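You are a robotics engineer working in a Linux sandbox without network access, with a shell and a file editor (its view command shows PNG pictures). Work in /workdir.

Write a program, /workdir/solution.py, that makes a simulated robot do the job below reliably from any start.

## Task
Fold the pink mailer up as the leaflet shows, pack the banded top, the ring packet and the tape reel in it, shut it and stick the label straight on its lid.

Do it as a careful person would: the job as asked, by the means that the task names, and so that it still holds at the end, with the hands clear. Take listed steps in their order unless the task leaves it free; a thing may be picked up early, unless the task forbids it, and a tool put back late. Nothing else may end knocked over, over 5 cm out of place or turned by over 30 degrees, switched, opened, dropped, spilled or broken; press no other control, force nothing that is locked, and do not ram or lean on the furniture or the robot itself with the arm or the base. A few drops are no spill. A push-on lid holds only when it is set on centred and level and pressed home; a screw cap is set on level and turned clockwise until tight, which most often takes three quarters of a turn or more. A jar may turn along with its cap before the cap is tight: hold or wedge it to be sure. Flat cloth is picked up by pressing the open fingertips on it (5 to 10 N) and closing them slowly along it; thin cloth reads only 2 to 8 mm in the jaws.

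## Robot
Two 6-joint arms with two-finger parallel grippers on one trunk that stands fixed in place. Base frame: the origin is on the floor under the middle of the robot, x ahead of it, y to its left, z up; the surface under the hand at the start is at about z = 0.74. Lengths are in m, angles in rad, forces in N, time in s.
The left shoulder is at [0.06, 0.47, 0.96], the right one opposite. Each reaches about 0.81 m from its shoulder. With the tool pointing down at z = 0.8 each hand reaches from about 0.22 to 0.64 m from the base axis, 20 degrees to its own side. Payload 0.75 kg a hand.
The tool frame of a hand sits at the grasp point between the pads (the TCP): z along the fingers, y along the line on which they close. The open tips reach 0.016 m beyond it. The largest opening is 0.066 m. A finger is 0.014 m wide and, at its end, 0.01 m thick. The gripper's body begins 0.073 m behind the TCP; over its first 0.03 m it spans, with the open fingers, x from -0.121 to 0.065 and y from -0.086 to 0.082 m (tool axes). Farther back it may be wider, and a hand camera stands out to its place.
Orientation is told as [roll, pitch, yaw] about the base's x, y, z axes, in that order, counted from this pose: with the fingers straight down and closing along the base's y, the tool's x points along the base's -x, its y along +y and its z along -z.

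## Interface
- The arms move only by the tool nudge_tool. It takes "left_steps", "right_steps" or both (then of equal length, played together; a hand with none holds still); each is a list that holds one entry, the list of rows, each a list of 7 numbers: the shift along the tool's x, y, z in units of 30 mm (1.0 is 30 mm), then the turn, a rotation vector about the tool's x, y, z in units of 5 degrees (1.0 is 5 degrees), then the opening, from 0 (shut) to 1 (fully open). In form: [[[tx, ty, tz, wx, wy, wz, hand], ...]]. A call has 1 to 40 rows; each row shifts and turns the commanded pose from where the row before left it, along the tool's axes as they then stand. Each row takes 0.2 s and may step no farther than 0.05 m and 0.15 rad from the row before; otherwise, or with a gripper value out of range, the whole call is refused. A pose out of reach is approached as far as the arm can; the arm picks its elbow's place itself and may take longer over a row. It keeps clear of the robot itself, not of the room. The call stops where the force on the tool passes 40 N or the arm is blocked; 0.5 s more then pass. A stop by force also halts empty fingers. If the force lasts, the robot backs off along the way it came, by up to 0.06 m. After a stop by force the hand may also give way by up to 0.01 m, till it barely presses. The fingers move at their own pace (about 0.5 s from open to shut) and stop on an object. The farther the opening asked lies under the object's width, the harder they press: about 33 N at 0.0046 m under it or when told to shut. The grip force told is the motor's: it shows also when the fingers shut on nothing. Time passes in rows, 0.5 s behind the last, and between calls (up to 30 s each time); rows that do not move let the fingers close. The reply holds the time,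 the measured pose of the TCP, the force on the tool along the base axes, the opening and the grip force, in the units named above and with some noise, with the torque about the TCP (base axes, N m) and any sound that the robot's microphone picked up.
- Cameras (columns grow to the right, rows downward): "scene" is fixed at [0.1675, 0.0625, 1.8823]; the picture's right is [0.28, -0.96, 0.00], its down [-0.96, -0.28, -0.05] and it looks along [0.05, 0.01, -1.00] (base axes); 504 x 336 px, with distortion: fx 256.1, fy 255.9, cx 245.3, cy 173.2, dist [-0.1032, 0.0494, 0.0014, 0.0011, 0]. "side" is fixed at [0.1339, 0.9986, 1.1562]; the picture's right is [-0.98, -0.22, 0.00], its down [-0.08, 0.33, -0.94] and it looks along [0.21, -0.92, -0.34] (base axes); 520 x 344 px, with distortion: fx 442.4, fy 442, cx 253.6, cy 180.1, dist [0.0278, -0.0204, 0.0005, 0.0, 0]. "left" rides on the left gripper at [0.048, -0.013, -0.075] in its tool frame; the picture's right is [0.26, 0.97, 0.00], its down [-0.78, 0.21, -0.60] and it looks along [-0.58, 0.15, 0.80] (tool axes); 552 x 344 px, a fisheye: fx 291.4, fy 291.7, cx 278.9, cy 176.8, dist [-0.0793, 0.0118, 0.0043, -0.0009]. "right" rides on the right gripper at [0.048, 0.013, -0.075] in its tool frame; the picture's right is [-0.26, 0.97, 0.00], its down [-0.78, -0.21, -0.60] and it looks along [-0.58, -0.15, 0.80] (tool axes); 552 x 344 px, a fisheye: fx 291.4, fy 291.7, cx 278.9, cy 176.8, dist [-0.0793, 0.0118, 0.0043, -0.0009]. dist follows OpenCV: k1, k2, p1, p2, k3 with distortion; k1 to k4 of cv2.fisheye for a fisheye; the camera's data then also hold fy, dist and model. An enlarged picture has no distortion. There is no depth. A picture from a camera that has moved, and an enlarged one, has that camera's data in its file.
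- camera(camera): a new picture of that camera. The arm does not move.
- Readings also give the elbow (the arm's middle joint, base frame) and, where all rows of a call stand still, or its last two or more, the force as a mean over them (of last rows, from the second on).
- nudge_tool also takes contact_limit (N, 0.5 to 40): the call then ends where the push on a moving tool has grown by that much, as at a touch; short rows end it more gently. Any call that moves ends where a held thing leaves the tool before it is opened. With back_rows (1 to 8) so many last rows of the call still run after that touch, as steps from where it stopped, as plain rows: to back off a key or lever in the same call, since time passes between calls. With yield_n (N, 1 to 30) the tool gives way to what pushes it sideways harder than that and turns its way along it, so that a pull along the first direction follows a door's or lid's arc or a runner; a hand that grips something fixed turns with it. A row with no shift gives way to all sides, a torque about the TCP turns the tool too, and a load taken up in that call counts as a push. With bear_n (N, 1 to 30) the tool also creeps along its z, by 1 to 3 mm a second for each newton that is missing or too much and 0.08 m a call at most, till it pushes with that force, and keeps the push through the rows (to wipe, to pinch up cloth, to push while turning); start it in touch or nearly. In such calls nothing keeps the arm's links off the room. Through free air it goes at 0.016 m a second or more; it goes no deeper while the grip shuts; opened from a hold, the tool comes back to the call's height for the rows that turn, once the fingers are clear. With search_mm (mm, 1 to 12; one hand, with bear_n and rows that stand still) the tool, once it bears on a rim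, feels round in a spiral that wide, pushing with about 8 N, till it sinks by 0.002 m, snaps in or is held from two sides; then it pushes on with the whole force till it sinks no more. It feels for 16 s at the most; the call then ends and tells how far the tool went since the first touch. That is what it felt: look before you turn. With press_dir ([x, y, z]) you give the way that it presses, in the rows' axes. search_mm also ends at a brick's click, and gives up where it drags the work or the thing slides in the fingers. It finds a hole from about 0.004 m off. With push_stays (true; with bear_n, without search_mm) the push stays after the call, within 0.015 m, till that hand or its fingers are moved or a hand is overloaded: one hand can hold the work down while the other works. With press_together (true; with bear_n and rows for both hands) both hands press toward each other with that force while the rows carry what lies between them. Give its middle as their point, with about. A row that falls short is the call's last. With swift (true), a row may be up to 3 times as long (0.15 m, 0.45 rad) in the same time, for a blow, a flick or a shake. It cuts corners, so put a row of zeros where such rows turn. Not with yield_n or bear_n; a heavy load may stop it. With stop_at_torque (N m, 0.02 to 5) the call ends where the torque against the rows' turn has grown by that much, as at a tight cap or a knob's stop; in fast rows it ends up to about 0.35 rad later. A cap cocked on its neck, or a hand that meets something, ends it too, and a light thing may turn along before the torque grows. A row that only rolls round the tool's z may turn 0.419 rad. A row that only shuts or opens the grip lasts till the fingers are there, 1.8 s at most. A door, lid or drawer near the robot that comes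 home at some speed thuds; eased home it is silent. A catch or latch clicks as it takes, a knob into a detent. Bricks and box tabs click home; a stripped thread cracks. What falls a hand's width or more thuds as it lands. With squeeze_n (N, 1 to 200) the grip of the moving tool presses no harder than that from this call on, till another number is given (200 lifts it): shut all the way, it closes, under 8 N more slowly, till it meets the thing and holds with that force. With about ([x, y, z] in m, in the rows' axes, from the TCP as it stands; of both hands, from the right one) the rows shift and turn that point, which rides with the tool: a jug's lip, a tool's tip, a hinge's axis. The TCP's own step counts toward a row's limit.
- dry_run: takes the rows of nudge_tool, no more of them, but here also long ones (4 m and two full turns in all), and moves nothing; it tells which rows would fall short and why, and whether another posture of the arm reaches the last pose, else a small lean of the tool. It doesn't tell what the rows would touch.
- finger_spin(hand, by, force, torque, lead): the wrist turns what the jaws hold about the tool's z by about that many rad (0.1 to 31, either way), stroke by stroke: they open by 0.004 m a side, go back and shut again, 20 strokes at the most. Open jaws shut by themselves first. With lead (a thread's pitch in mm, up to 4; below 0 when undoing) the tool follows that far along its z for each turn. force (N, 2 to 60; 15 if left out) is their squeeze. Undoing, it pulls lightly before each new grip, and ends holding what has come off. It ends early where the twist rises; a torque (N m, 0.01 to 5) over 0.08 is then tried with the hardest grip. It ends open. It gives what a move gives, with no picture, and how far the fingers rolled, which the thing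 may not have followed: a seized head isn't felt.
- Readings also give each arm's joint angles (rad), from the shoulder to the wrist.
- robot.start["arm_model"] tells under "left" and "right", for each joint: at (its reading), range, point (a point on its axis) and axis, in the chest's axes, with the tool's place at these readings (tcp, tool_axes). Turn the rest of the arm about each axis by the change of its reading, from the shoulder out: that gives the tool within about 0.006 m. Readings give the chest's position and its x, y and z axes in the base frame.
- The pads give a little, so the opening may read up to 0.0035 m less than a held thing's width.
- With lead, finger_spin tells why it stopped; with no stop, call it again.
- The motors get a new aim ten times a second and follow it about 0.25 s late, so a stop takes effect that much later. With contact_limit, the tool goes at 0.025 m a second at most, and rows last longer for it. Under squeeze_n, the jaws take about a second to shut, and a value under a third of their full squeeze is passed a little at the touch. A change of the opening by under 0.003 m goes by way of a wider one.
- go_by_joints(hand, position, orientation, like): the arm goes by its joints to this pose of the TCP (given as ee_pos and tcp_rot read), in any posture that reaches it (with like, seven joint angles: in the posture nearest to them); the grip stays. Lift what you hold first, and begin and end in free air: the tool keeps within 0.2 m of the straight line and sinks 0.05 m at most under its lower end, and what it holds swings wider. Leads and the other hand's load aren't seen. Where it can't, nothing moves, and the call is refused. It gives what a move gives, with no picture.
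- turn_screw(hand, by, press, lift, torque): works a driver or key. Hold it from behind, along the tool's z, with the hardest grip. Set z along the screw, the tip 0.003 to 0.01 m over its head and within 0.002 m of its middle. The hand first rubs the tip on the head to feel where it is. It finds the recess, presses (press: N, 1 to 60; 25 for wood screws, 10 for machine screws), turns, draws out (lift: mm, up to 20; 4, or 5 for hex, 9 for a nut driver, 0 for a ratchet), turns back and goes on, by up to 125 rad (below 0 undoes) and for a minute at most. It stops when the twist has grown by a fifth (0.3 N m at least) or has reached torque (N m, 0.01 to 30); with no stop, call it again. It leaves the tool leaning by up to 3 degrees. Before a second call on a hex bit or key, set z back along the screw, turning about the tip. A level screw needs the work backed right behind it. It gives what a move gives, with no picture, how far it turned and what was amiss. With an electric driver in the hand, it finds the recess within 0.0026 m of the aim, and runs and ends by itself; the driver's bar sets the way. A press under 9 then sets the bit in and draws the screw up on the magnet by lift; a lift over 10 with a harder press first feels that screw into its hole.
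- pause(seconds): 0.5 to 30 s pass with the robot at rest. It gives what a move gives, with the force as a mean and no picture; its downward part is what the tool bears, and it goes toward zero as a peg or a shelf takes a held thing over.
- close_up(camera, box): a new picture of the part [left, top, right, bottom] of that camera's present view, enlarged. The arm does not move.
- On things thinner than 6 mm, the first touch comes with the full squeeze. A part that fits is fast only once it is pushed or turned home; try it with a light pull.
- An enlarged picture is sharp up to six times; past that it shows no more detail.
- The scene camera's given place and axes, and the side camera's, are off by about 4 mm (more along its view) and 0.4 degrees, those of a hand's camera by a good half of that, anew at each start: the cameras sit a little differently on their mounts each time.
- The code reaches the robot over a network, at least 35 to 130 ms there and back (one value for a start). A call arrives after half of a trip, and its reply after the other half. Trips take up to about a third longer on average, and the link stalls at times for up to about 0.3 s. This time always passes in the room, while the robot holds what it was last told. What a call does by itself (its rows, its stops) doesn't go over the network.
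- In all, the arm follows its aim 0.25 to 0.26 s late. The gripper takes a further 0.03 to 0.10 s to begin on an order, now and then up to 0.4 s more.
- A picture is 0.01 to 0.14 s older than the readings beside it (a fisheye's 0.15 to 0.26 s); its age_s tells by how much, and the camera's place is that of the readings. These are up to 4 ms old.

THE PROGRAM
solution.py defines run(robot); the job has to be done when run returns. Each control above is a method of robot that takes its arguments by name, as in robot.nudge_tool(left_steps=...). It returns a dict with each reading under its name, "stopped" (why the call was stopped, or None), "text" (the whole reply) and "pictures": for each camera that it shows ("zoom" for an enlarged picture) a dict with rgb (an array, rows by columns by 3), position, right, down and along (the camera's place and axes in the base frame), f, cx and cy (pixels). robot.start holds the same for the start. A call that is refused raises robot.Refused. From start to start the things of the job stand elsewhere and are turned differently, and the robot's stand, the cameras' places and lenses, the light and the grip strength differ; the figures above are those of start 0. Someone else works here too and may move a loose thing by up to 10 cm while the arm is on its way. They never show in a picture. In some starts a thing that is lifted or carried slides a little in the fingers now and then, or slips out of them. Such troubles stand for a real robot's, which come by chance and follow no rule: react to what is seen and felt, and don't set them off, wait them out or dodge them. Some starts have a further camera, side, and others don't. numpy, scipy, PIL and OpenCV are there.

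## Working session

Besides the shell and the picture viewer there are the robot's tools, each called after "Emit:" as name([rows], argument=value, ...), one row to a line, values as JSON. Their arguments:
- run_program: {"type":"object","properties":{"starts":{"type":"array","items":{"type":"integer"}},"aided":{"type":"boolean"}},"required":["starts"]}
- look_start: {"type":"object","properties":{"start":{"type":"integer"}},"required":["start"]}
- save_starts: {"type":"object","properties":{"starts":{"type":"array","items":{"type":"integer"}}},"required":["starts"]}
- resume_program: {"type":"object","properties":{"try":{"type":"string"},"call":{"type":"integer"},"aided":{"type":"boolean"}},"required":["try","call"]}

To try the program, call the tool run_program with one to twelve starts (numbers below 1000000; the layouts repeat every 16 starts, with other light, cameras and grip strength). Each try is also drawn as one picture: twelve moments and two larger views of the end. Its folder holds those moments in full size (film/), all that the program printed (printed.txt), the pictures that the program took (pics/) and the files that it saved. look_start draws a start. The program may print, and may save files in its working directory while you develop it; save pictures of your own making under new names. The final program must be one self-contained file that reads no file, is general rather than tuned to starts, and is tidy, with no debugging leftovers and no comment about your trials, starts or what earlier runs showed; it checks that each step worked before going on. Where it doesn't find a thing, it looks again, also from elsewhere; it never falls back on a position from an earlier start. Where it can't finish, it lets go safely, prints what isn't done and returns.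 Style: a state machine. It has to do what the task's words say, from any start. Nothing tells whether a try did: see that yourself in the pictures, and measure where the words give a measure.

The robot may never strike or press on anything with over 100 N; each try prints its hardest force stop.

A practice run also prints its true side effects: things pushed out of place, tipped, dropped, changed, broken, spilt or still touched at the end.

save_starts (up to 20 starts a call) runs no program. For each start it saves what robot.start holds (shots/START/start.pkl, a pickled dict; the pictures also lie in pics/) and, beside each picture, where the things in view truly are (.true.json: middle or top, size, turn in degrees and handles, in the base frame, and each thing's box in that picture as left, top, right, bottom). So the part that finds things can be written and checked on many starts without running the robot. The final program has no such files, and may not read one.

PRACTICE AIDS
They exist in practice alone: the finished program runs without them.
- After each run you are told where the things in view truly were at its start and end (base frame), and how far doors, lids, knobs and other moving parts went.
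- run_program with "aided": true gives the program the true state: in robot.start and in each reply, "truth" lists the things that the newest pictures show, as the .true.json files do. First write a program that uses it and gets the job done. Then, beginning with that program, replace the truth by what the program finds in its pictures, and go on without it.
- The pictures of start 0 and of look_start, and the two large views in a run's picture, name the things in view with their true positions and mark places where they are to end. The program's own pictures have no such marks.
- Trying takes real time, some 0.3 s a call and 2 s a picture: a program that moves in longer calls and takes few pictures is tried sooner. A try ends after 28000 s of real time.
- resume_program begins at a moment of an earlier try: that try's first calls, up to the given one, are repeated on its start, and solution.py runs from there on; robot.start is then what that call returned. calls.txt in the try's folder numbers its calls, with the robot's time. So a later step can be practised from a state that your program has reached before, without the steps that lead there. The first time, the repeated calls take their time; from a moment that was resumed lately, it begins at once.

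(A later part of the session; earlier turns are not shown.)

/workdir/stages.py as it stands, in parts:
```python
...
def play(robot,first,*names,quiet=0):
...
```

```bash
cd /workdir; cat src/c_job.py
```

```text
# ---------------------------------------------------------------- the job

def other(hand):
    return "left" if hand == "right" else "right"


class Job:
    def __init__(self, robot):
        self.body = Body(robot)
        self.arms = self.body.arms
        self.place = None
        self.anchor = None
        self.folds = {}

    # -- poses in the mailer's frame, written for the right hand; the left hand's are their mirror images

    def way(self, hand, p=None, R=None, force=None, place=None, **rest):
        place = place or self.place
        mirror = np.diag([SIGN[hand], 1.0, 1.0])
        return Way(None if p is None else place.at(mirror @ p),
                   None if R is None else place.R @ mirror @ R @ np.diag([1.0, SIGN[hand], 1.0]),
                   force=None if force is None else place.R @ mirror @ force, **rest)

    def tip(self, hand):
        return self.place.local(self.arms[hand].pose()[0]) * [SIGN[hand], 1, 1]

    def go(self, hand, *ways, free=False, **options):
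        self.body.move({hand: [self.way(hand, **w) for w in ways]}, free, **options)

    def fly(self, hand, p, R, like=None):
        way = self.way(hand, p, R)
        self.body.jump(hand, way.p, way.R, like)

    def park(self, hand):
        self.body.jump(hand, vec(0.30, -0.42 * SIGN[hand], 1.03), DOWN)

    # -- finding and calibrating

    def limber(self):
        """Move both hands up, down, out and in through free air, to learn their joints' friction."""
        def pose(hand, x, y, z):
            return [Way(vec(x, -y * SIGN[hand], z), DOWN, speed=0.1)]

        for point in ((0.36, 0.26, 0.93), (0.36, 0.26, 0.96), (0.40, 0.21, 0.96), (0.40, 0.21, 0.92), (0.36, 0.26, 0.94),
                      (0.39, 0.22, 0.92), (0.39, 0.22, 0.96), (0.35, 0.27, 0.96), (0.35, 0.27, 0.92), (0.30, 0.42, 1.03)):
            self.body.move({hand: pose(hand, *point) for hand in HANDS}, free=True)

    def survey(self):
        body = self.body
        for hand in HANDS:
            self.park(hand)
        self.limber()
        rough = find_blank(body.picture("scene"))
        if rough is None:
            raise Trouble("the flat mailer was not found")
        above = body.from_above(rough.at(blank_outline()[0]))
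        self.place = fit_blank(above, rough)
        views = []
        square = Place(self.place.x[0], self.place.x[1], 0)
        for hand in HANDS:
            for k, (u, v, w, azimuth, tilt, spin) in enumerate((
                    (80, -10, 150, -60, 20, 30), (40, 60, 110, -80, 35, 0), (90, 40, 100, 20, 30, 80),
                    (110, 0, 140, -30, 10, -30), (70, -20, 90, -70, 30, -70), (30, 30, 130, -30, 35, -20))):
                way = self.way(hand, vec(u, v, w), tool(azimuth, tilt, spin), place=square, speed=0.12)
                try:
                    if k == 0:
                        body.jump(hand, way.p, way.R)
                    body.move({hand: [way, Way(rows=2)]}, free=True)
                except Trouble as e:
                    print(hand, k, e)
                    continue
                view = body.picture(hand)
                weight = locate_camera(view, self.place)
                if weight is not None:
                    views.append((view, weight))
            self.park(hand)
        self.place, rms = calibrate(body, self.place, views)
        print("calibrated", len(views), round(rms, 2), self.place.x, [np.round(a.lag[:, 1:3].ravel() * 1000, 1) for a in self.arms.values()])
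        P, N = blank_outline()
        P, N = self.place.at(P), N @ self.place.R.T
        for reach in (14, 6, 3):
            seen, edge, normal = above.match_outline(P, N, reach)
            fit = least_squares(lambda x: np.r_[((above.project(P[seen], turn(x[:3]) @ above.told[0], above.told[1] + x[3:]) - edge) * normal).sum(1), x / 0.005],
                                body.scene_error, loss="soft_l1", f_scale=0.5, x_scale=0.01)
            body.scene_error = fit.x
            body.correct(above)
        body.scene.camera = "scene"
        body.correct(body.scene)

    # -- holding the card down

    def pin(self, hand, p, R, grip, force):
        """Stand the fingertips on the flat card."""
        self.fly(hand, p + [0, 0, 90], R)
        self.go(hand, dict(p=p + [0, 0, 10], R=R, grip=grip), free=True)
        self.body.settle(hand)
        self.go(hand, dict(p=p, speed=0.02), dict(force=vec(0, 0, -force)))
        self.anchor = (hand, self.place, *self.arms[hand].pose())

    def follow(self):
        """The card has gone where the hand that pins it has."""
        hand, place, p0, R0 = self.anchor
        p1, R1 = self.arms[hand].pose()
        yaw = turn_of(R1 @ R0.T)[2]
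        self.place = Place(*(p1 + rot_z(yaw) @ (place.origin - p0))[:2], place.x[2] + yaw)

    def carried(self, goal):
        """The pose of the pinning hand that has the card at `goal`."""
        _, place, p0, R0 = self.anchor
        return goal.at(place.local(p0)), goal.R @ place.R.T @ R0

    def slide(self, x, y):
        """Drag the mailer there with the hand that pins it."""
        hand, goal = self.anchor[0], Place(x, y, self.place.x[2])
        pull = 3 * unit(goal.origin - self.place.origin)
        self.body.move({hand: [Way(force=pull - 10 * EZ), Way(*self.carried(goal), speed=0.05), Way(force=-10 * EZ)]})
        self.follow()

    def square_up(self, goal):
        """Drag the mailer to a place, with the shut fingers of each hand on its side flaps."""
        for _ in range(6):
            miss = goal.x - self.place.x
            print("  square", np.round(miss * [1000, 1000, 57.3], 1))
            if np.abs(miss / [0.008, 0.012, 0.05]).max() < 1:
                return
            start, end = self.place, Place(*goal.x[:2], self.place.x[2] + np.clip(miss[2], -0.36, 0.36))
            stance = Place(np.clip(start.x[0], 0.29, 0.35), start.x[1], 0)

            def stand(height, place=start, **rest):
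                ways = {h: self.way(h, vec(95, 0, height), tool(0, 15, 90), place=stance, **rest) for h in HANDS}
                return {h: Way(place.at(start.local(w.p)), place.R @ start.R.T @ w.R, 0, w.force, w.speed)
                        for h, w in ways.items()}

            def both(*steps, free=False):
                self.body.move({h: [s[h] for s in steps] for h in HANDS}, free)

            for hand, way in stand(90).items():
                if np.linalg.norm(turn_of(way.R.T @ self.arms[hand].pose()[1])) > 0.5:
                    self.body.jump(hand, way.p, way.R)
            both(stand(90, speed=0.15), stand(12), free=True)
            both(stand(4, speed=0.03), stand(4, force=-6 * EZ))
            try:
                both(*[stand(4, Place(*x), speed=0.05) for x in np.linspace(start.x, end.x, 4)[1:]])
            except Stopped:
                end = start
            both(stand(4, end, force=0 * EZ), stand(40, end))
            self.place = end
            self.look()
        raise Trouble("the mailer could not be squared up")

    def unpin(self):
        hand = self.anchor[0]
        self.follow()
        self.body.move({hand: [Way(*self.carried(self.place), force=np.zeros(3))]})
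        self.go(hand, dict(p=self.tip(hand) + [0, 0, 25], speed=0.04), dict(p=self.tip(hand) + [0, 0, 90]), free=True)
        self.anchor = None

    def look(self, **spans):
        """Find the mailer's place from above, and the folds that are named, each within its span of angles."""
        spans = {name.replace("_", " "): span for name, span in spans.items()}
        view = self.body.from_above(np.r_[rim_points(self.place, self.folds, self.body.scene.t),
                                          self.place.at(blank_outline()[0])])
        place, folds = self.place, dict(self.folds)
        for reaches in ((20, 10, 5), (6, 4, 3)):
            for name, (low, high) in spans.items():
                folds[name] = scan_fold([view], place, folds, name, np.arange(low, high + 1, 3))
            place, folds, doubt, n = fit_mailer([view], place, folds, list(spans), reaches)
        print("  look", np.round((place.x - self.place.x) * [1000, 1000, 57.3], 1), n,
              {k: "%.1f+-%.1f" % (folds[k], doubt[k]) for k in spans})
        self.place, self.folds = place, folds
        if self.anchor:
            self.anchor = (self.anchor[0], place, *self.arms[self.anchor[0]].pose())

    def point(self, panel, uv, folds=None):
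        """Where a point of a panel is, for the right hand's side, with these folds."""
        R, t = panel_frames(self.folds if folds is None else folds)[panel]
        return R @ vec(*uv, CARD / 2) + t

    def catch_flap(self, hand, v=-22, grip=0.8):
        """Lay the outer finger's pad against the end of a flat side flap and bend it up by friction, so that it stays
        off the table. The other hand pins the card."""
        arm, edge, R, push = self.arms[hand], (232.8, v), pad_tool(0, 8), -7 * EX
        start = vec(*edge, -1) - pad_corner(R, grip, EX)

        def raised(a):
            shift = self.point("right inner", edge, {"right top": a}) - self.point("right inner", edge, {})
            return dict(p=start + shift, speed=0.06,
                        force=panel_frames({"right top": a})["right inner"][0] @ push * np.interp(a, [20, 45], [1, 0.5]))

        for _ in range(5):
            self.go(hand, dict(p=start + [8, 0, 10], R=R, grip=grip), free=True)
            self.body.settle(hand)
            unloaded = arm.width
            self.go(hand, dict(p=start + 8 * EX, speed=0.02), dict(force=-2 * EZ),
                    dict(p=start - 2 * EX, force=push - 2 * EZ, rows=3), dict(p=start + [-2, 0, 7], force=push, rows=10),
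                    raised(12))
            print("  edge", round((self.tip(hand) - raised(12)["p"])[0], 1), round((arm.width - unloaded) / MM, 1))
            if (self.tip(hand) - raised(12)["p"])[0] > -6 and arm.width - unloaded > 0.5 * MM:
                self.go(hand, *[raised(a) for a in np.linspace(18, 48, 5)],
                        dict(p=raised(48)["p"] + [26, 0, 0], force=0 * EZ), dict(p=start + [14, 0, 25]), free=True)
                return True
            self.go(hand, dict(p=start + [12, 0, 28], force=0 * EZ))
        return False

    def take_flap(self, hand, v=-22, grip=0.8):
        """Swing up the end of a side flap that stands off the table, and shut the fingers on it."""
        def raised(a, away=0):
            R = pad_tool(0, np.interp(a, [16, 62], [12, 28]))
            edge = self.point("right inner", (232.8 + away, v), {"right top": a})
            return dict(p=edge - 33 * grip * R[:, 1] * np.sign(R[0, 1]) + 15 * R[:, 2], R=R, grip=grip, speed=0.06,
                        force=vec(-cosd(a), 0, -sind(a)) * np.interp(a, [30, 55], [4, 0]) * (away == 0))

        self.go(hand, dict(raised(16, 10), p=raised(16)["p"] + [10, 0, 0]), free=True)
        self.go(hand, dict(raised(16), rows=3), *[raised(a) for a in np.linspace(16, 62, 7)[1:]])
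        self.go(hand, dict(p=self.point("right inner", (215, v), {"right top": 62}), grip=0.12, rows=5), dict(grip=0), dict(rows=2))
        return self.arms[hand].width > 1.2 * MM

    # -- the back and front walls

    def pin_flap(self, hand="left"):
        self.pin(hand, vec(142, 0, 6), tool(0, 33), 1, 14)

    def pinch_flap(self, hand):
        """Raise the end of a side flap and take it between the fingers. The other hand pins the card."""
        for _ in range(3):
            self.look()
            self.fly(hand, vec(215, -22, 90), pad_tool(0, 8))
            if self.folds.pop(hand + " top", 0) < 10:
                self.catch_flap(hand)
            if self.take_flap(hand):
                self.folds[hand + " top"] = 62
                return
            self.go(hand, dict(grip=0.8), dict(p=self.tip(hand) + [30, 0, 50]))
            self.park(hand)
        raise Trouble("the %s side flap could not be lifted" % hand)

    def fork(self, a, crease="back"):
        """The right hand's pose with the lid between its open fingers, when the back wall stands at this angle, or
        when the whole blank is raised by this angle about the front crease."""
        R, grip = tool(0, 60, np.interp(a, [10, 146], [80, -35])), np.interp(a, [100, 101], [1, 0.5])
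        p = against(R, {"back": a}, ["lid"], (60, np.interp(a, [30, 100], [171, 151])), -1, grip)
        if crease == "front":
            p = p + 98 * vec(0, cosd(a) - 1, sind(a))
        return dict(p=np.maximum(p, [-np.inf, -np.inf, 41]), R=R, grip=grip)

    def enter_fork(self, a):
        entry = self.fork(a)
        self.fly("right", vec(200, 100, 200), entry["R"], vec(0.5, 0.8, 1.6, -1.6, -0.9, 2.2))
        self.go("right", dict(entry, p=entry["p"] + [95, 0, 30]), dict(entry, p=entry["p"] + [90, 0, 0]),
                dict(entry, speed=0.05), free=True)

    def swing_fork(self, start, end, crease="back"):
        angles = np.linspace(start, end, int(abs(end - start) / 9) + 2)[1:]
        self.go("right", *[self.fork(a, crease) for a in angles], free=True)

    def leave_fork(self, a):
        leave = self.fork(a)
        self.go("right", dict(p=leave["p"] - 110 * leave["R"][:, 2]), free=True)

    def lift_walls(self):
        """Tip the blank up by its left flap, get a finger under the lid, and break the creases of both long walls."""
        self.park("left")
        self.pin("right", vec(0, -15, 6), tool(0, 33), 0, 14)
        self.pinch_flap("left")
        snap(self, "pinched")
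        self.unpin()
        self.tip_blank()

    def tip_blank(self):
        p, R = self.tip("left"), pad_tool(0, 28)
        pitch, pivot = turn(np.radians(10) * EX), vec(0, -121, 0)
        self.go("left", dict(p=pitch @ (p - pivot) + pivot + 2 * EZ, R=pitch @ R, speed=0.04))
        self.place = Place(self.place.x[0] + 0.03, *self.place.x[1:])
        self.go("left", dict(p=pitch @ (p - pivot) + pivot + 2 * EZ, R=pitch @ R, speed=0.04))
        self.enter_fork(0)
        snap(self, "forked")
        self.go("left", dict(p=p + 15 * EZ, R=R, speed=0.04), dict(grip=0.6), dict(p=p + 15 * EZ - 70 * R[:, 2]))
        self.folds["left top"] = 15
        self.pin("left", vec(20, -75, 6), tool(0, 22, -90), 0, 14)
        snap(self, "pinned")
        self.swing_fork(6, 58, "front")
        snap(self, "front")
        self.swing_fork(58, 10, "front")
        self.unpin()
        snap(self, "free")
        self.folds["front"] = 20
        self.pin("left", vec(0, -28, 6), tool(0, 33), 0, 14)
        self.folds["back"] = 78
        self.swing_fork(15, 78)
        snap(self, "78")
        self.folds["back"] = 30
        self.swing_fork(78, 20)
        self.leave_fork(20)
        self.slide(0.37, self.place.x[1])
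        self.unpin()

    def crease_back(self, angle):
        """Fold the back wall over to this angle."""
        rest = self.folds["back"]
        self.enter_fork(rest - 10)
        self.folds["back"] = angle
        self.swing_fork(rest - 10, angle)
        snap(self, "over")
        self.body.call("pause", seconds=20)
        self.folds["back"] = 80
        self.swing_fork(angle, 68)
        self.leave_fork(68)

    def push_back(self, x):
        """Push the mailer away to x and square, with both fingertips of a hand at the foot of its back wall."""
        hand, R = "left" if self.place.x[1] > 0 else "right", tool(-90, 40)
        self.fly(hand, vec(0, -20, 120), R)
        self.go(hand, dict(p=vec(0, 28, 16), R=R, grip=1), free=True)
        self.place = Place(x, self.place.x[1], 0)
        self.go(hand, dict(p=vec(0, 44, 16), R=R, speed=0.04), dict(p=vec(0, -20, 120)), free=True)
        self.park(hand)

    def crease_front(self, angle):
        """Push the front wall over to this angle."""
        def push(a):
            R = pad_tool(-90, np.interp(a, [50, 110], [10, 32]), 8, 90)
            if a < 65:
                p = self.point("front", (30, -121.3), {"front": a}) - pad_corner(R, 0.5, -EY)
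                p = p + R[:, 2] * np.interp(a, [12, 22], [10, 17])
            else:
                p = against(R, {"front": a}, ["front"], (25, -104), 1, 0.5)
            along = vec(0, cosd(a), -sind(a))
            return dict(p=p, R=R, grip=0.5, speed=0.06, force=along * np.interp(a, [25, 55], [4, 0]))

        rest = self.folds["front"]
        entry = dict(push(rest), force=0 * EZ)
        self.fly("right", entry["p"] + [0, -8, 80], entry["R"])
        self.go("right", dict(entry, p=entry["p"] + [0, -8, 30]), dict(entry, p=entry["p"] + [0, -8, 0]), free=True)
        self.go("right", dict(push(rest), rows=3), *[push(a) for a in np.linspace(rest, 70, 7)[1:]])
        snap(self, "70")
        self.folds["front"] = angle
        self.go("right", *[push(a) for a in np.linspace(70, angle, 9)[1:]], free=True)
        snap(self, "over")
        self.body.call("pause", seconds=20)
        self.folds["front"] = 80
        leave = push(68)
        self.go("right", *[push(a) for a in np.linspace(angle, 68, 7)[1:]], dict(p=leave["p"] - 50 * leave["R"][:, 2]),
                dict(p=vec(190, -100, 150)), free=True)

    # -- the ears and the side walls

    def fold_ear(self, hand, wall, angle=116):
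        """Push an ear in with the shut fingers, low down, so that its wall stays as it stands."""
        ear = wall + " ear"

        def push(a):
            R = tool(np.interp(a, [0, 80], [10, -20]) if wall == "back" else -20, 50, 10)
            uv = (113, 62 if wall == "back" else -62)
            return dict(p=against(R, {**self.folds, "right " + ear: a}, ["right " + ear], uv), R=R, grip=0, speed=0.06)

        entry, last = push(0), push(angle)
        aside = entry["p"] + [0, 12 if wall == "back" else -12, 0]
        if self.tip(hand)[2] > 150:
            self.fly(hand, aside + [60, 0, 70], entry["R"])
        self.go(hand, dict(entry, p=aside + [35, 0, 35], speed=0.1), dict(entry, p=aside), free=True)
        self.folds[hand + " " + ear] = angle
        self.go(hand, *[push(a) for a in np.linspace(0, angle, 9)], dict(rows=5), free=True)
        snap(self, "ear")
        self.folds[hand + " " + ear] = 60
        self.go(hand, push(60), dict(p=push(60)["p"] + [45, 0, 25]), free=True)

    def fold_ears(self, hand):
        self.pin_flap(other(hand))
        self.look(back=(60, 100), front=(60, 100))
        for wall in ("back", "front"):
            self.fold_ear(hand, wall)
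        self.park(hand)

    def raise_side(self, hand):
        """Take a side flap by its end and stand it upright, which leaves it standing half way."""
        def held(outer, top):
            folds = {"right outer": outer, "right top": top / 2, "right inner": top / 2}
            return dict(p=self.point("right inner", (215, -22), folds), R=pad_tool(0, 90 - outer - top), speed=0.06)

        self.pinch_flap(hand)
        self.folds.update({hand + " outer": 88, hand + " top": 8, hand + " inner": 8, hand + " front ear": 88, hand + " back ear": 88})
        self.go(hand, *[held(*x) for x in np.linspace((10, 52), (88, 4), 8)[1:]], dict(rows=5))
        snap(self, "upright")
        self.folds.update({hand + " outer": 45})
        self.go(hand, *[held(*x) for x in np.linspace((88, 4), (48, 22), 4)[1:]], dict(grip=0.5))
        self.go(hand, dict(p=self.tip(hand) + [25, 0, 45]), free=True)

    def die(self, u, w, lean, grip, **rest):
        """The hand over a side wall, with the end of its outer pad at u and w."""
        R = pad_tool(0, lean, 12)
        return dict(p=vec(u, -16, w) - 33 * grip * R[:, 1] * np.sign(R[0, 1]), R=R, grip=grip, **{"speed": 0.05, **rest})

    def roll_side(self, hand):
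        """Push a side flap up and roll its inner wall over with one finger, while the other backs its outer wall,
        then press the two together. Tells whether the tab clicked."""
        die = self.die
        self.go(hand, die(255, 120, 33, 1, speed=0.1), die(255, 56, 33, 1, speed=0.1), free=True)
        self.folds.update({hand + " outer": 90, hand + " top": 65, hand + " inner": 65})
        self.go(hand, die(135, 54, 33, 1), die(92, 42, 25, 0.9), die(85, 36, 0, 0.7), die(85, 20, 0, 0.58), free=True)
        snap(self, "deep")
        self.folds.update({hand + " top": 82, hand + " inner": 98, "front": 68, "back": 66})
        self.go(hand, die(85, 22, 0, 0.35, rows=3), die(84.5, 25, 0, 0.14, rows=3), dict(grip=0), dict(rows=2))
        snap(self, "shut")
        self.go(hand, die(84.5, 20, 0, 0, rows=3), dict(grip=0.5), dict(rows=2), die(96, 100, 0, 0.5, speed=0.08), free=True)

    def hold_side(self, hand):
        """Press on top of a rolled side wall with both fingertips."""
        self.pin(hand, vec(75, 0, 80), tool(0, 33), 0.8, 14)

    def carry(self, hand, goal):
        """Take the mailer by a rolled side wall and slide it to a place."""
        self.go(hand, self.die(96, 100, 0, 0.5, speed=0.1), self.die(96, 45, 0, 0.5), free=True)
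        self.go(hand, dict(grip=0), dict(rows=2))
        self.place = goal
        self.go(hand, self.die(80, 46, 0, 0), dict(grip=0.5), dict(rows=2), self.die(96, 100, 0, 0.5), free=True)

    def square_walls(self):
        """Push the front and back walls upright against each other."""
        def both(angle, gap=0, up=0, push=0):
            folds = {"front": angle, "back": angle}
            ways = {}
            for hand, wall, u, s, R in (("left", "front", -45, -1, tool(-50, 35)), ("right", "back", 55, 1, tool(25, 52))):
                p = against(R, folds, [wall], (u, s * 105)) + [0, s * gap, 0] - up * R[:, 2]
                ways[hand] = self.way(hand, p, R, vec(0, -s * push, 0), grip=0, speed=0.04)
            return ways

        start = min(self.folds["front"], self.folds["back"])
        for hand, way in both(start, 10, 70).items():
            self.body.jump(hand, way.p, way.R)
        self.body.move({h: [w] for h, w in both(start, 10).items()}, free=True)
        self.folds.update(front=90, back=90)
        steps = [both(start), both(90, push=3), both(90, push=8)]
        self.body.move({h: [s[h] for s in steps] for h in HANDS})
        snap(self, "squeezed", ("side", "scene"))
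        steps = [both(90), both(90, 12), both(90, 15, 70)]
        self.body.move({h: [s[h] for s in steps] for h in HANDS}, free=True)
```

```bash
cd /workdir; cat stages.py dev.py r.py clear.py sh.py solution.py
```

```text
from dev import *
def lifted(job):
    job.lift_walls()
def back(job):
    job.pin_flap(); job.look(back=(0,55))
    job.crease_back(150)
    job.unpin(); job.park('left'); job.park('right')
    job.look(back=(0,100),front=(0,45))
def walls(job):
    job.push_back(0.415); job.look()
    job.pin_flap(); job.look(front=(0,45))
    job.crease_front(150); job.park('right')
    job.look(back=(60,100),front=(0,100))
def ears(job):
    for wall in ('back','front'): job.fold_ear('right',wall)
    job.park('right'); job.unpin(); job.park('left')
    snap(job,'rears',('side','scene'))
    job.fold_ears('left')
    snap(job,'lears',('side','scene'))
def raised(job):
    job.raise_side('left')
    snap(job,'raised',('side','scene'))
def left(job):
    job.roll_side('left')
    job.hold_side('left'); snap(job,'pressed'); job.unpin()
    job.anchor=('right',job.place,*job.arms['right'].pose()); job.unpin(); job.park('right')
    job.look(back=(50,95),front=(50,95))
    job.carry('left',Place(0.355,0.05,0))
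    job.hold_side('left')
    job.look(back=(50,95),front=(50,95))
    snap(job,'end')
def raised2(job):
    job.raise_side('right')
    snap(job,'raised')
def right(job):
    job.roll_side('right')
    job.unpin(); job.park('left')
    job.hold_side('right'); snap(job,'pressed'); job.unpin(); job.park('right')
    job.look(back=(50,95),front=(50,95))
def box(job):
    job.square_walls()
    job.park('left'); job.park('right')
    job.look(back=(60,95),front=(60,95))
    snap(job,'end',('side','scene'))
def play(robot,first,*names,quiet=0):
    job=watch(find_ckpt(robot,first) if isinstance(first,str) else first)
    if first in ('back','walls','ears'):
        keep=dict(job.folds); job.look(back=(0,100)); assert job.folds['back']>60,'replay diverged'
    for i,n in enumerate(names):
        J.snap=snap if i>=quiet else (lambda *a,**k:None)
        job.nocheck=i<quiet
        globals()[n](job); ckpt(job,n)
    return job
# development harness: loads src/*.py into one module, checkpoints, snapshots
import sys,types,glob,pickle,os,json
def load():
    m=types.ModuleType('job'); sys.modules['job']=m
    for f in sorted(glob.glob('/workdir/src/*.py')): exec(compile(open(f).read(),f,'exec'),m.__dict__)
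    return m
J=load(); globals().update({k:v for k,v in J.__dict__.items() if not k.startswith('__')})
np.set_printoptions(precision=3,suppress=True,linewidth=200)
class Counted:
    def __init__(s,robot,n=0): s._r=robot; s.n=n; s.start=robot.start; s.Refused=robot.Refused; s.truth={}
    def __getattr__(s,k):
        f=getattr(s._r,k)
        def g(**a):
            s.n+=1
            r=f(**a)
            for t in r.get('truth',[]): s.truth[t['name']]=dict(t,n=s.n)
            for l in r['text'].split('\n'):
                if 'heard' in l or 'short' in l: print('  [%d] %s'%(s.n,l[:200]))
            if 'left_force' in r:
                with open('log.txt','a') as o: o.write('%d %s t=%.1f '%(s.n,k,r['time_s'])+' '.join('%s p%s F%s w%.1f'%(h[0],np.round(np.array(r[h+'_ee_pos'])*1000).astype(int),np.round(r[h+'_force']).astype(int),r[h+'_width']*1000) for h in HANDS)+'\n')
            if r['stopped']: print('  [%d] STOP'%s.n,r['stopped'])
            return r
        return g
def ckpt(job,name):
    r=job.body.robot; job.body.robot=None
    pickle.dump((r.n,job),open(f'ck_{name}.pkl','wb')); job.body.robot=r
    print(f'== checkpoint {name}: call {r.n}, t={job.body.reply["time_s"]}')
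def restore(robot,path):
    n,job=pickle.load(open(path,'rb')); job.body.robot=Counted(robot,n); return job
def find_ckpt(robot,name):
    # newest checkpoint of that name that matches the resumed state
    for f in sorted(glob.glob(f'/workdir/runs/*/ck_{name}.pkl'),key=os.path.getmtime,reverse=True):
        n,job=pickle.load(open(f,'rb'))
        d=np.array(job.body.reply['right_joint angles']+job.body.reply['left_joint angles'])-(robot.start['right_joint angles']+robot.start['left_joint angles'])
        if abs(job.body.reply['time_s']-robot.start['time_s'])<5 and np.abs(d).max()<0.06:
            job.body.robot=Counted(robot,n); print('restored',f,n); return job
    raise Exception('no checkpoint '+str(robot.start['time_s']))
SN=[0]
def snap(job,tag,cams=('side',),centre=(0,20,70),half=150,truth=True):
    b=job.body; SN[0]+=1
    cams=[c for c in cams if c!='side' or getattr(job,'has_side',True)]
    for c in cams:
        if c=='side':
            if not hasattr(b,'side_view'): b.side_view=b.picture('side')
            v=b.side_view; P=job.place.at(centre); q=v.project(P); h=half*MM*v.data['f']/np.linalg.norm(P-v.t)
            v=b.picture('side',[max(0,q[0]-1.5*h),max(0,q[1]-h),min(519,q[0]+1.5*h),min(343,q[1]+h)])
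        elif c=='scene': v=b.from_above(job.place.at(np.array(centre)+np.array([[1,1,0],[-1,1,0],[1,-1,0],[-1,-1,0]])*half*0.8))
        else: v=b.picture(c)
        cv2.imwrite(f's{SN[0]:02d}_{tag}_{c}.png',v.rgb[:,:,::-1]); 
        vv=View.__new__(View); vv.__dict__={k:x for k,x in v.__dict__.items() if k not in('light','pink','evidence')}
        pickle.dump((vv,job.place.x,{h:(a.q,a.width) for h,a in job.arms.items()},dict(b.robot.truth),b.robot.n),open(f's{SN[0]:02d}_{tag}_{c}.pkl','wb'))
    state(job,f'{SN[0]:02d} {tag}',len(cams) if truth else 0)
def state(job,tag,k=0):
    b=job.body; T=b.robot.truth; s=''
    if k:
        for n,t in sorted(T.items()):
            if t['n']>b.robot.n-k and 'now' in t and abs(t['now'])>0.5: s+=' %s=%d'%(''.join(w[0] for w in n.split()[2:]).upper(),round(t['now']))
        m=T.get('pink mailer')
        if m and m['n']>b.robot.n-k: s+=' | box %s yaw %.1f tilt %s'%(np.round(job.place.local(m['centre'])).astype(int),m['yaw']+90-np.degrees(job.place.x[2]),m['tilt'])
    print(f'[{b.robot.n}] {tag}:',' '.join('%s%s e%s F%s w%.0f'%(h[0].upper(),np.round(job.place.local(a.pose()[0])).astype(int),np.round(b.error(h)@job.place.R/MM).astype(int),np.round(a.load@job.place.R).astype(int),a.width/MM) for h,a in job.arms.items() if a.pose()[0][2]<1.0).replace('  ',' ').replace('  ',' '),s)

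def tip(job,h,tag=''):
    a=job.arms[h]; print('   ',tag,h[0].upper(),np.round(job.place.local(a.pose()[0]),1),'dq',np.round((a.q-a.aim)*1000).astype(int),'F',np.round(a.load@job.place.R).astype(int))

import clear
JOB=[None]; LAST=[{}]
_plan=Body.plan
def plan(self,ways):
    steps=_plan(self,ways); job=JOB[0]
    if job is not None and job.place is not None and not getattr(job,'nocheck',0):
        n=max(map(len,steps.values())); res={}; f0,f1=LAST[0],dict(job.folds)
        for i in sorted(set(np.linspace(0,n-1,min(n,6)).astype(int))):
            t=(i+1)/n; f={k:f0.get(k,0)*(1-t)+f1.get(k,0)*t for k in {*f0,*f1}}
            clear.check(job,{h:steps[h][i][:2] if h in steps else (a.q,a.grip) for h,a in self.arms.items()},f,res)
        LAST[0]=f1; r=clear.report(res,6)
        if r: print('  [%d] near: %s'%(self.robot.n+1,r))
    return steps
def watch(job): JOB[0]=job; LAST[0]=dict(job.folds); Body.plan=plan; return job

def short(n): return n.replace('pink mailer ','').replace(' wall top',' top').replace(' wall','').replace('tuck flap','tuck').replace('lid wing','wing')
def true_folds(T): return {short(n):t['now'] for n,t in T.items() if 'now' in t}
def reload_view(f):
    vv,px,Q,T,n=pickle.load(open(f,'rb')); v=View(dict(vv.data,rgb=vv.rgb)); v.R,v.t=vv.R,vv.t; v.camera=vv.camera
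    return v,Place(*px),T
def overlay(v,place,folds,scale=1):
    im=cv2.resize(v.rgb[:,:,::-1].copy(),None,fx=scale,fy=scale,interpolation=cv2.INTER_CUBIC)
    for q in v.project(rim_points(place,folds,v.t)):
        if abs(q).max()<3000: cv2.circle(im,tuple(np.round((q+0.5)*scale-0.5).astype(int).tolist()),1 if scale>1 else 0,(0,255,0),-1)
    return im

J.snap=snap
def run_view(job,path):
    d=json.load(open(path[:-4]+'.json')); v=View(dict(d,rgb=cv2.imread(path)[:,:,::-1].copy())); v.camera='scene'; job.body.correct(v); return v

# ---- offline rehearsal: the arms follow their aims exactly, nothing is seen
class Mock:
    n=0; truth={}
def rehearse(path,place=None):
    n,job=pickle.load(open(path,'rb')); b=job.body; b.robot=Mock()
    if place is not None: job.place=place
    def call(name,**a):
        b.robot.n+=1
        if name=='go_by_joints': b.arms[a['hand']].reading=np.delete(a['like'],2)
        if name=='nudge_tool':
            for h,arm in b.arms.items():
                if h+'_steps' in a:
                    arm.reading=arm.aim-arm.offset; arm.width=max(arm.grip*0.066+np.linalg.norm(arm.force)*0.0002,0.002)
                    m=np.minimum(arm.aim-arm.LOW,arm.HIGH-arm.aim); d=np.linalg.norm(arm.chain(arm.aim)[2][3]-arm.shoulder)
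                    if m.min()<0.15 or d>0.58 or abs(arm.aim[4])<0.2: print('  [%d] %s q'%(b.robot.n,h),np.round(arm.aim,2),'reach %.3f'%d)
        return dict(stopped=None,text='click')
    b.call=call; job.look=lambda **k:None
    J.snap=lambda job,tag,*a,**k:state(job,tag)
    for a in b.arms.values(): a.learn=lambda:None
    return watch(job)
from stages import *
import stages
job=rehearse('runs/056_start5/ck_raised.pkl'); stages.snap=J.snap
left(job); raised2(job); right(job); box(job)
# dev only: clearance of planned moves against panels, table, plate and the other hand
import numpy as np, cv2, sys
J=sys.modules['job']
def box(x,y,z,s=12):
    g=[np.linspace(a,b,max(2,int(abs(b-a)/s)+2)) for a,b in (x,y,z)]
    P=np.stack(np.meshgrid(*g),-1).reshape(-1,3)
    on=sum((P[:,i]==g[i][0])|(P[:,i]==g[i][-1]) for i in range(3))>0
    return P[on]
FIX={'rail':box((-30,30),(-84,84),(-117,-89)),'cam':box((35,66),(-30,30),(-115,-88)),'brk':box((-121,-35),(-25,25),(-160,-113)),'wrist':box((-32,32),(-32,32),(-245,-115))}
def parts(arm,q,grip):
    p,R,pts,_=arm.chain(q); g=grip*33; F=[]
    for z in np.arange(28,89,6):
        w=min(28,7+21*z/66); t=min(26,max(10,0.45*z))
        F+=[(x,s*(g+y),-z) for x in(-w,0,w) for s in(-1,1) for y in ((0,) if x else (0,t))]
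    out={k:v*1e-3@R.T+p for k,v in dict(FIX,fing=np.array(F)).items()}
    d=J.unit(pts[2]-pts[3]); a=J.unit(np.cross(d,[0,0,1.])); b=np.cross(d,a)
    out['fore']=np.array([pts[3]+d*s+0.03*(a*np.cos(k)+b*np.sin(k)) for s in np.arange(0,0.3,0.02) for k in np.arange(0,6.28,0.785)])
    return out
def seg_dist(P,poly):
    A=np.array(poly,float); B=np.roll(A,-1,0); D=B-A
    t=np.clip(((P[:,None]-A)*D).sum(2)/((D*D).sum(1)+1e-9),0,1); d=np.linalg.norm(P[:,None]-A-t[...,None]*D,axis=2).min(1)
    c=((A[:,1]>P[:,None,1])!=(B[:,1]>P[:,None,1]))&(P[:,None,0]<D[:,0]*(P[:,None,1]-A[:,1])/(D[:,1]+1e-12)+A[:,0])
    return np.where(c.sum(1)%2,0,d)
def check(job,Q,folds,res):
    S={h:parts(job.arms[h],*Q[h]) for h in Q}
    def note(k,d): res[k]=min(res.get(k,1e9),d)
    fr=J.panel_frames(folds)
    for h,ps in S.items():
        for k,P in ps.items():
            note((h[0],k,'table'),(P[:,2].min()-0.74)*1e3)
            note((h[0],k,'plate'),np.maximum(P[:,0]-0.18,P[:,2]-0.833).min()*1e3)
            L=job.place.local(P)
            if np.abs(L).max(1).min()>300: continue
            for n,(R,t) in fr.items():
                X=(L-t)@R; near=np.abs(X[:,2]-1.35)<20
                if near.any(): note((h[0],k,n),np.hypot(seg_dist(X[near,:2],J.PANELS[n][3]),X[near,2]-1.35).min()-1.35)
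    from scipy.spatial import cKDTree
    for k,P in S['left'].items():
        T=cKDTree(P)
        for k2,P2 in S['right'].items(): note(('l',k,'R'+k2),T.query(P2,distance_upper_bound=0.1)[0].min()*1e3-18)
def report(res,limit=8):
    return ' '.join('%s:%s-%s=%.0f'%(*k,d) for k,d in sorted(res.items(),key=lambda x:x[1]) if d<limit)
# montage of the snapshots of the newest run:  sh.py cols scale [pattern] [run]
import sys,glob,os
from mont import mont
D=sys.argv[4] if len(sys.argv)>4 else max(glob.glob('/workdir/runs/*'),key=os.path.getmtime)
pat=sys.argv[3] if len(sys.argv)>3 else 's*'
F=sorted(sum([glob.glob(f'{D}/{p}.png') for p in pat.split(',')],[])); print(D,len(F))
if not F: F=[D+"/film.png"]
mont(F,'/workdir/v/a.png',int(sys.argv[1]),float(sys.argv[2]))
import sys; sys.path.insert(0,'/workdir')
from stages import *
def run(robot):
    job=watch(find_ckpt(robot,'raised')); J.snap=lambda *a,**k:None
    job.roll_side('left')
    print(job.body.reply.keys())
    job.nocheck=1
    def both(tag): snap(job,tag,('side','scene'))
    # press the top down
    R=pad_tool(0,0,12)
    job.go('left',dict(p=vec(80,-10,110),R=pad_tool(90,0,20,-90),grip=0),free=True)
    job.go('left',dict(p=vec(80,-10,78),speed=0.03),dict(force=-8*EZ))
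    both('pressed')
    job.go('left',dict(p=vec(85,-10,120),force=0*EZ),free=True)
    # front wall upright
    R=pad_tool(-90,10,25,90)
    job.go('left',dict(p=vec(40,-100,120),R=R),dict(p=vec(40,-100,55)),dict(p=vec(40,-60,55),speed=0.03),free=True)
    both('front')
    job.go('left',dict(p=vec(40,-100,55)),dict(p=vec(60,-100,120)),free=True)
    both('after')
```

```bash
cd /workdir; ls runs/056_start5 runs/059* | head -80; python r.py
```

```text
runs/056_start5:
calls.txt
ck_back.pkl
ck_ears.pkl
ck_left.pkl
ck_raised.pkl
ck_tip.pkl
ck_walls.pkl
film
film.png
log.txt
pics
printed.txt
s01_ear_side.pkl
s01_ear_side.png
s02_ear_side.pkl
s02_ear_side.png
s03_rears_scene.pkl
s03_rears_scene.png
s03_rears_side.pkl
s03_rears_side.png
s04_ear_side.pkl
s04_ear_side.png
s05_ear_side.pkl
s05_ear_side.png
s06_lears_scene.pkl
s06_lears_scene.png
s06_lears_side.pkl
s06_lears_side.png
s07_upright_side.pkl
s07_upright_side.png
s08_raised_scene.pkl
s08_raised_scene.png
s08_raised_side.pkl
s08_raised_side.png
s09_130_side.pkl
s09_130_side.png
s10_86_side.pkl
s10_86_side.png
s11_25_side.pkl
s11_25_side.png
s12_0_side.pkl
s12_0_side.png
s13_shut_side.pkl
s13_shut_side.png
s14_end_scene.pkl
s14_end_scene.png
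s14_end_side.pkl
s14_end_side.png
solution.py

runs/059_start5:
calls.txt
film
film.png
log.txt
pics
printed.txt
s01_pressed_scene.pkl
s01_pressed_scene.png
s01_pressed_side.pkl
s01_pressed_side.png
s02_front_scene.pkl
s02_front_scene.png
s02_front_side.pkl
s02_front_side.png
s03_after_scene.pkl
s03_after_scene.png
s03_after_side.pkl
s03_after_side.png
solution.py
  [2] near: l:fing-left inner=-1 l:fing-left top=-1 l:fing-left outer=-1 l:fing-left front ear=2 l:brk-lid=3 l:brk-left wing=3
[2] deep: L[-66 -16 20] e[0 0 0] F[ 3 6 -3] w38 R[140 -3 5] e[-2 2 -1] F[ 1 -1 17] w66 
  [3] near: l:fing-left inner=-1 l:fing-left top=-1 l:fing-left front ear=-0 l:fing-left outer=0
[3] shut: L[-80 -16 25] e[0 0 0] F[ 3 6 -3] w2 R[140 -3 5] e[-2 2 -1] F[ 1 -1 17] w66 
  [4] near: l:fing-left front ear=-1 l:fing-left top=-1 l:fing-left outer=-0 l:fing-left inner=3
[7] pressed: L[-75 0 80] e[0 0 0] F[ 3 6 -3] w56 R[140 -3 5] e[-2 2 -1] F[ 1 -1 17] w66 
  [14] near: l:fing-left top=-1 l:fing-left front ear=0 l:fing-left inner=2 l:fing-left outer=2
  [15] near: l:fing-left top=-1 l:fing-left inner=-0 l:brk-tuck=-0 l:fing-left front ear=-0 l:fing-left outer=2
[18] end: L[-75 0 80] e[0 0 0] F[ 3 6 -3] w56 
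  edge -0.0 1.4
[26] upright: L[-75 0 80] e[0 0 0] F[ 3 6 -3] w56 R[ 84 -22 133] e[0 0 0] F[ 1 -1 17] w2 
[28] raised: L[-75 0 80] e[0 0 0] F[ 3 6 -3] w56 R[178 -22 155] e[0 0 0] F[ 1 -1 17] w33 
  [30] near: r:fing-right inner=-1 r:fing-right outer=0 r:fing-right top=1 r:fing-right front ear=2
[30] deep: L[-75 0 80] e[0 0 0] F[ 3 6 -3] w56 R[ 66 -16 20] e[0 0 0] F[ 1 -1 17] w38 
  [31] near: r:fing-right inner=-1 r:fing-right top=-1 r:fing-right front ear=-0 r:fing-right outer=0
[31] shut: L[-75 0 80] e[0 0 0] F[ 3 6 -3] w56 R[ 80 -16 25] e[0 0 0] F[ 1 -1 17] w2 
  [32] near: r:fing-right front ear=-1 r:fing-right top=-1 r:fing-right outer=-0 r:fing-right inner=3
[38] pressed: R[75 0 80] e[0 0 0] F[ 1 -1 17] w56 
  [44] near: l:cam-plate=-11 r:fing-right wing=-1 r:rail-right wing=-0 r:brk-tuck=5 r:wrist-right wing=5
  [45] near: l:cam-plate=-11 r:rail-right wing=-1 r:fing-right wing=-1 r:brk-tuck=-0 r:fing-back=1 r:fing-right back ear=3 r:wrist-right wing=4
[45] squeezed: L[ 45 -61 57] e[0 0 0] F[ 3 6 -3] w2 R[55 61 57] e[0 0 0] F[ 1 -1 17] w2 
  [46] near: r:rail-right wing=-1 l:cam-plate=5
[48] end:  
```

View /workdir/start0/pics/000_side.png

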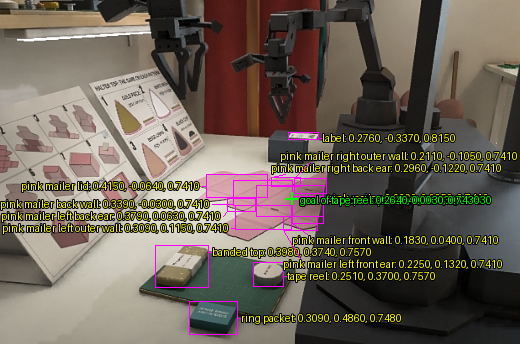

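```bash
cd /workdir; cat > solution.py <<'E'
import sys; sys.path.insert(0,'/workdir')
from stages import *
def run(robot): play(robot,'raised','left','raised2','right',quiet=0)
E
```

```text
(no output)
```

Emit:
resume_program(try="056_start5", call=181, aided=true)

```text
start 5: the program ran to its end; ended at 472 s after 58 calls; force stops 0; side effects: none; picture: runs/060_start5/film.png
truly, at the start (base frame, m): pink mailer middle [0.334, 0.048, 0.741], turned -101.0 degrees; banded top middle [0.447, 0.372, 0.757], turned -83.0 degrees; pink mailer inside top [0.338, 0.047, 0.743], turned -101.0 degrees; ring packet middle [0.372, 0.389, 0.757], turned -95.0 degrees; tape reel middle [0.304, 0.341, 0.757], turned -87.0 degrees; label middle [0.325, -0.325, 0.815], turned -90.0 degrees; small green board middle [0.378, 0.369, 0.744], turned -87.0 degrees; pink mailer left inner wall middle [0.373, 0.243, 0.741], turned to 0.0 degrees (shut 90.0, open 0.0); pink mailer left wall top middle [0.365, 0.205, 0.741], turned to 0.0 degrees (shut 90.0, open 0.0); pink mailer right outer wall middle [0.31, -0.07, 0.741], turned to -0.0 degrees (shut 90.0, open 0.0); pink mailer right front ear middle [0.232, -0.035, 0.741], turned to -0.0 degrees (shut 90.0, open 0.0); pink mailer right wall top middle [0.302, -0.109, 0.741], turned to 0.0 degrees (shut 90.0, open 0.0); pink mailer front wall middle [0.25, 0.065, 0.741], turned to -0.0 degrees (shut 90.0, open 0.0); pink mailer left outer wall middle [0.357, 0.166, 0.741], turned to -0.0 degrees (shut 90.0, open 0.0); pink mailer right back ear middle [0.396, -0.068, 0.741], turned to 0.0 degrees (shut 90.0, open 0.0); pink mailer right inner wall middle [0.295, -0.147, 0.741], turned to 0.0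 degrees (shut 90.0, open 0.0)
truly, at the end (base frame, m): pink mailer middle [0.351, 0.177, 0.741], turned -95.0 degrees; banded top middle [0.447, 0.372, 0.757], turned -83.0 degrees; pink mailer inside top [0.355, 0.176, 0.743], turned -95.0 degrees; ring packet middle [0.372, 0.389, 0.757], turned -95.0 degrees; tape reel middle [0.304, 0.341, 0.757], turned -87.0 degrees; label middle [0.325, -0.325, 0.815], turned -90.0 degrees; pink mailer left inner wall middle [0.36, 0.282, 0.809], turned to 63.0 degrees (shut 90.0, open 0.0); pink mailer left wall top middle [0.363, 0.315, 0.792], turned to 53.8 degrees (shut 90.0, open 0.0); label feeder middle [0.365, -0.325, 0.777], turned -90.0 degrees; pink mailer left front ear middle [0.311, 0.272, 0.781], turned to 57.7 degrees (shut 90.0, open 0.0); pink mailer left lid wing middle [0.463, 0.266, 0.847], turned to 0.9 degrees (shut 90.0, open 0.0); small green board middle [0.378, 0.369, 0.744], turned -87.0 degrees; pink mailer left outer wall middle [0.361, 0.288, 0.765], turned to 39.9 degrees (shut 90.0, open 0.0); pink mailer left back ear middle [0.408, 0.264, 0.781], turned to 57.4 degrees (shut 90.0, open 0.0); pink mailer tuck flap middle [0.494, 0.165, 0.919], turned to 0.0 degrees (shut 90.0, open 0.0); pink mailer lid middle [0.456, 0.168, 0.848], turned to -0.7 degrees (shut 90.0, open 0.0)
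truly, parts that move: pink mailer left inner wall turns from 90 (shut) to 0 (open) degrees: 0 at the start, 0 to 110.9 on the way, 63 at the end; pink mailer left wall top turns from 90 (shut) to 0 (open) degrees: 0 at the start, 0 to 105.9 on the way, 53.8 at the end; pink mailer right outer wall turns from 90 (shut) to 0 (open) degrees: -0 at the start, -1.3 to 100.9 on the way, 30.6 at the end; pink mailer right front ear turns from 90 (shut) to 0 (open) degrees: -0 at the start, -0 to 107.4 on the way, 82.1 at the end; pink mailer right wall top turns from 90 (shut) to 0 (open) degrees: 0 at the start, -3.6 to 22.8 on the way, 5.7 at the end; pink mailer front wall turns from 90 (shut) to 0 (open) degrees: -0 at the start, -0 to 67.6 on the way, 63 at the end; pink mailer left outer wall turns from 90 (shut) to 0 (open) degrees: -0 at the start, -0 to 90 on the way, 39.9 at the end; pink mailer right back ear turns from 90 (shut) to 0 (open) degrees: 0 at the start, 0 to 107.3 on the way, 86 at the end
ont ear=-0 l:fing-left outer=0
[186] 02 shut: L[-80 -15 23] e[ 0 1 -2] F[ 8 5 -7] w10 R[140 -4 5] e[-2 2 -1] F[ 1 -2 20] w66  LBE=89 LFE=89 LIW=109 LOW=90 LWT=70 RBE=58 RFE=56 ROW=1 RWT=1 | box [-7 -8  4] yaw 0.7 tilt 1
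  [187] near: l:fing-left front ear=-1 l:fing-left top=-1 l:fing-left outer=-0 l:fing-left inner=3
[192] 03 pressed: L[-76 -1 81] e[-1 -1 1] F[ 0 0 20] w52 R[139 -3 5] e[-3 2 -1] F[-1 0 16] w66  LBE=89 LFE=89 LIW=106 LOW=89 LWT=71 RBE=58 RFE=56 RWT=2 | box [-7 -9  1] yaw 0.7 tilt 0
  look [-3.   1.3  0.5] 262 {'back': '64.0+-0.1', 'front': '66.6+-0.4'}
  [200] near: l:fing-left top=-1 l:fing-left front ear=0 l:fing-left inner=2 l:fing-left outer=2
  [201] near: l:fing-left top=-1 l:fing-left front ear=-0 l:fing-left inner=0 l:fing-left outer=2
  look [-15.7 -14.    8.5] 205 {'back': '65.2+-0.1', 'front': '68.0+-0.4'}
[207] 04 end: L[-89 28 75] e[-3 -1 -5] F[-1 1 15] w54  BW=65 FW=68 LBE=61 LFE=63 LIW=64 LLW=1 LOW=42 LWT=55 | box [-4 -5  4] yaw 0.5 tilt 1
== checkpoint left: call 207, t=406.2
  look [0.2 0.2 0. ] 209 {}
  edge 1.5 1.9
[219] 05 upright: L[-92 30 72] e[-7 1 -8] F[-2 -1 14] w54 R[ 86 -19 133] e[3 3 0] F[10 -6 1] w3  LBE=59 LFE=59 LIW=64 LLW=1 LOW=40 LWT=55 RFE=86 ROW=84 RWT=2 | box [ 1 -2 11] yaw 0.5 tilt 6
[222] 06 raised: L[-92 30 71] e[-7 2 -9] F[-3 -1 12] w53 R[180 -21 157] e[1 0 2] F[-2 2 -4] w33  BW=65 LBE=59 LFE=59 LIW=64 LLW=1 LOW=40 LWT=55 RIW=13 RWT=9 | box [ 2 -2 14] yaw 1.5 tilt 8
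== checkpoint raised2: call 222, t=438.5
  [224] near: r:fing-right inner=-1 r:fing-right top=-1 r:fing-right outer=-1 r:fing-right front ear=2
[225] 07 deep: L[-94 25 64] e[ -9 -3 -16] F[2 0 3] w53 R[ 68 -16 19] e[ 2 0 -1] F[-1 0 4] w38  BW=52 LBE=60 LFE=60 LIW=71 LOW=50 LWT=62 RBE=107 RFE=107 ROW=101 RWT=14 | box [-57   3   1] yaw 2.5 tilt 0
  [226] near: r:fing-right inner=-1 r:fing-right top=-1 r:fing-right front ear=-0 r:fing-right outer=0 l:rail-left wing=5
[227] 08 shut: L[-95 25 63] e[ -9 -4 -17] F[0 1 3] w53 R[ 80 -15 24] e[ 0 1 -1] F[-8 5 -4] w0  BW=52 LBE=60 LFE=60 LIW=71 LOW=50 LWT=62 RBE=97 RFE=97 ROW=95 RWT=12 | box [-58   3   1] yaw 2.5 tilt 0
  [228] near: r:fing-right front ear=-1 r:fing-right top=-1 r:fing-right outer=-0 r:fing-right inner=3 l:rail-left wing=5
[235] 09 pressed: R[84 -6 58] e[ 9 -6 -22] F[ 1 -3 3] w53  BW=62 FW=63 L=-1 RBE=86 RFE=82 RIW=9 RLW=-1 ROW=15 RWT=6 | box [-132   35    1] yaw -13.1 tilt 0
  look [16.4  7.8 -4.5] 64 {'back': '82.3+-0.3', 'front': '87.1+-3.0'}
== checkpoint right: call 239, t=471.5
```

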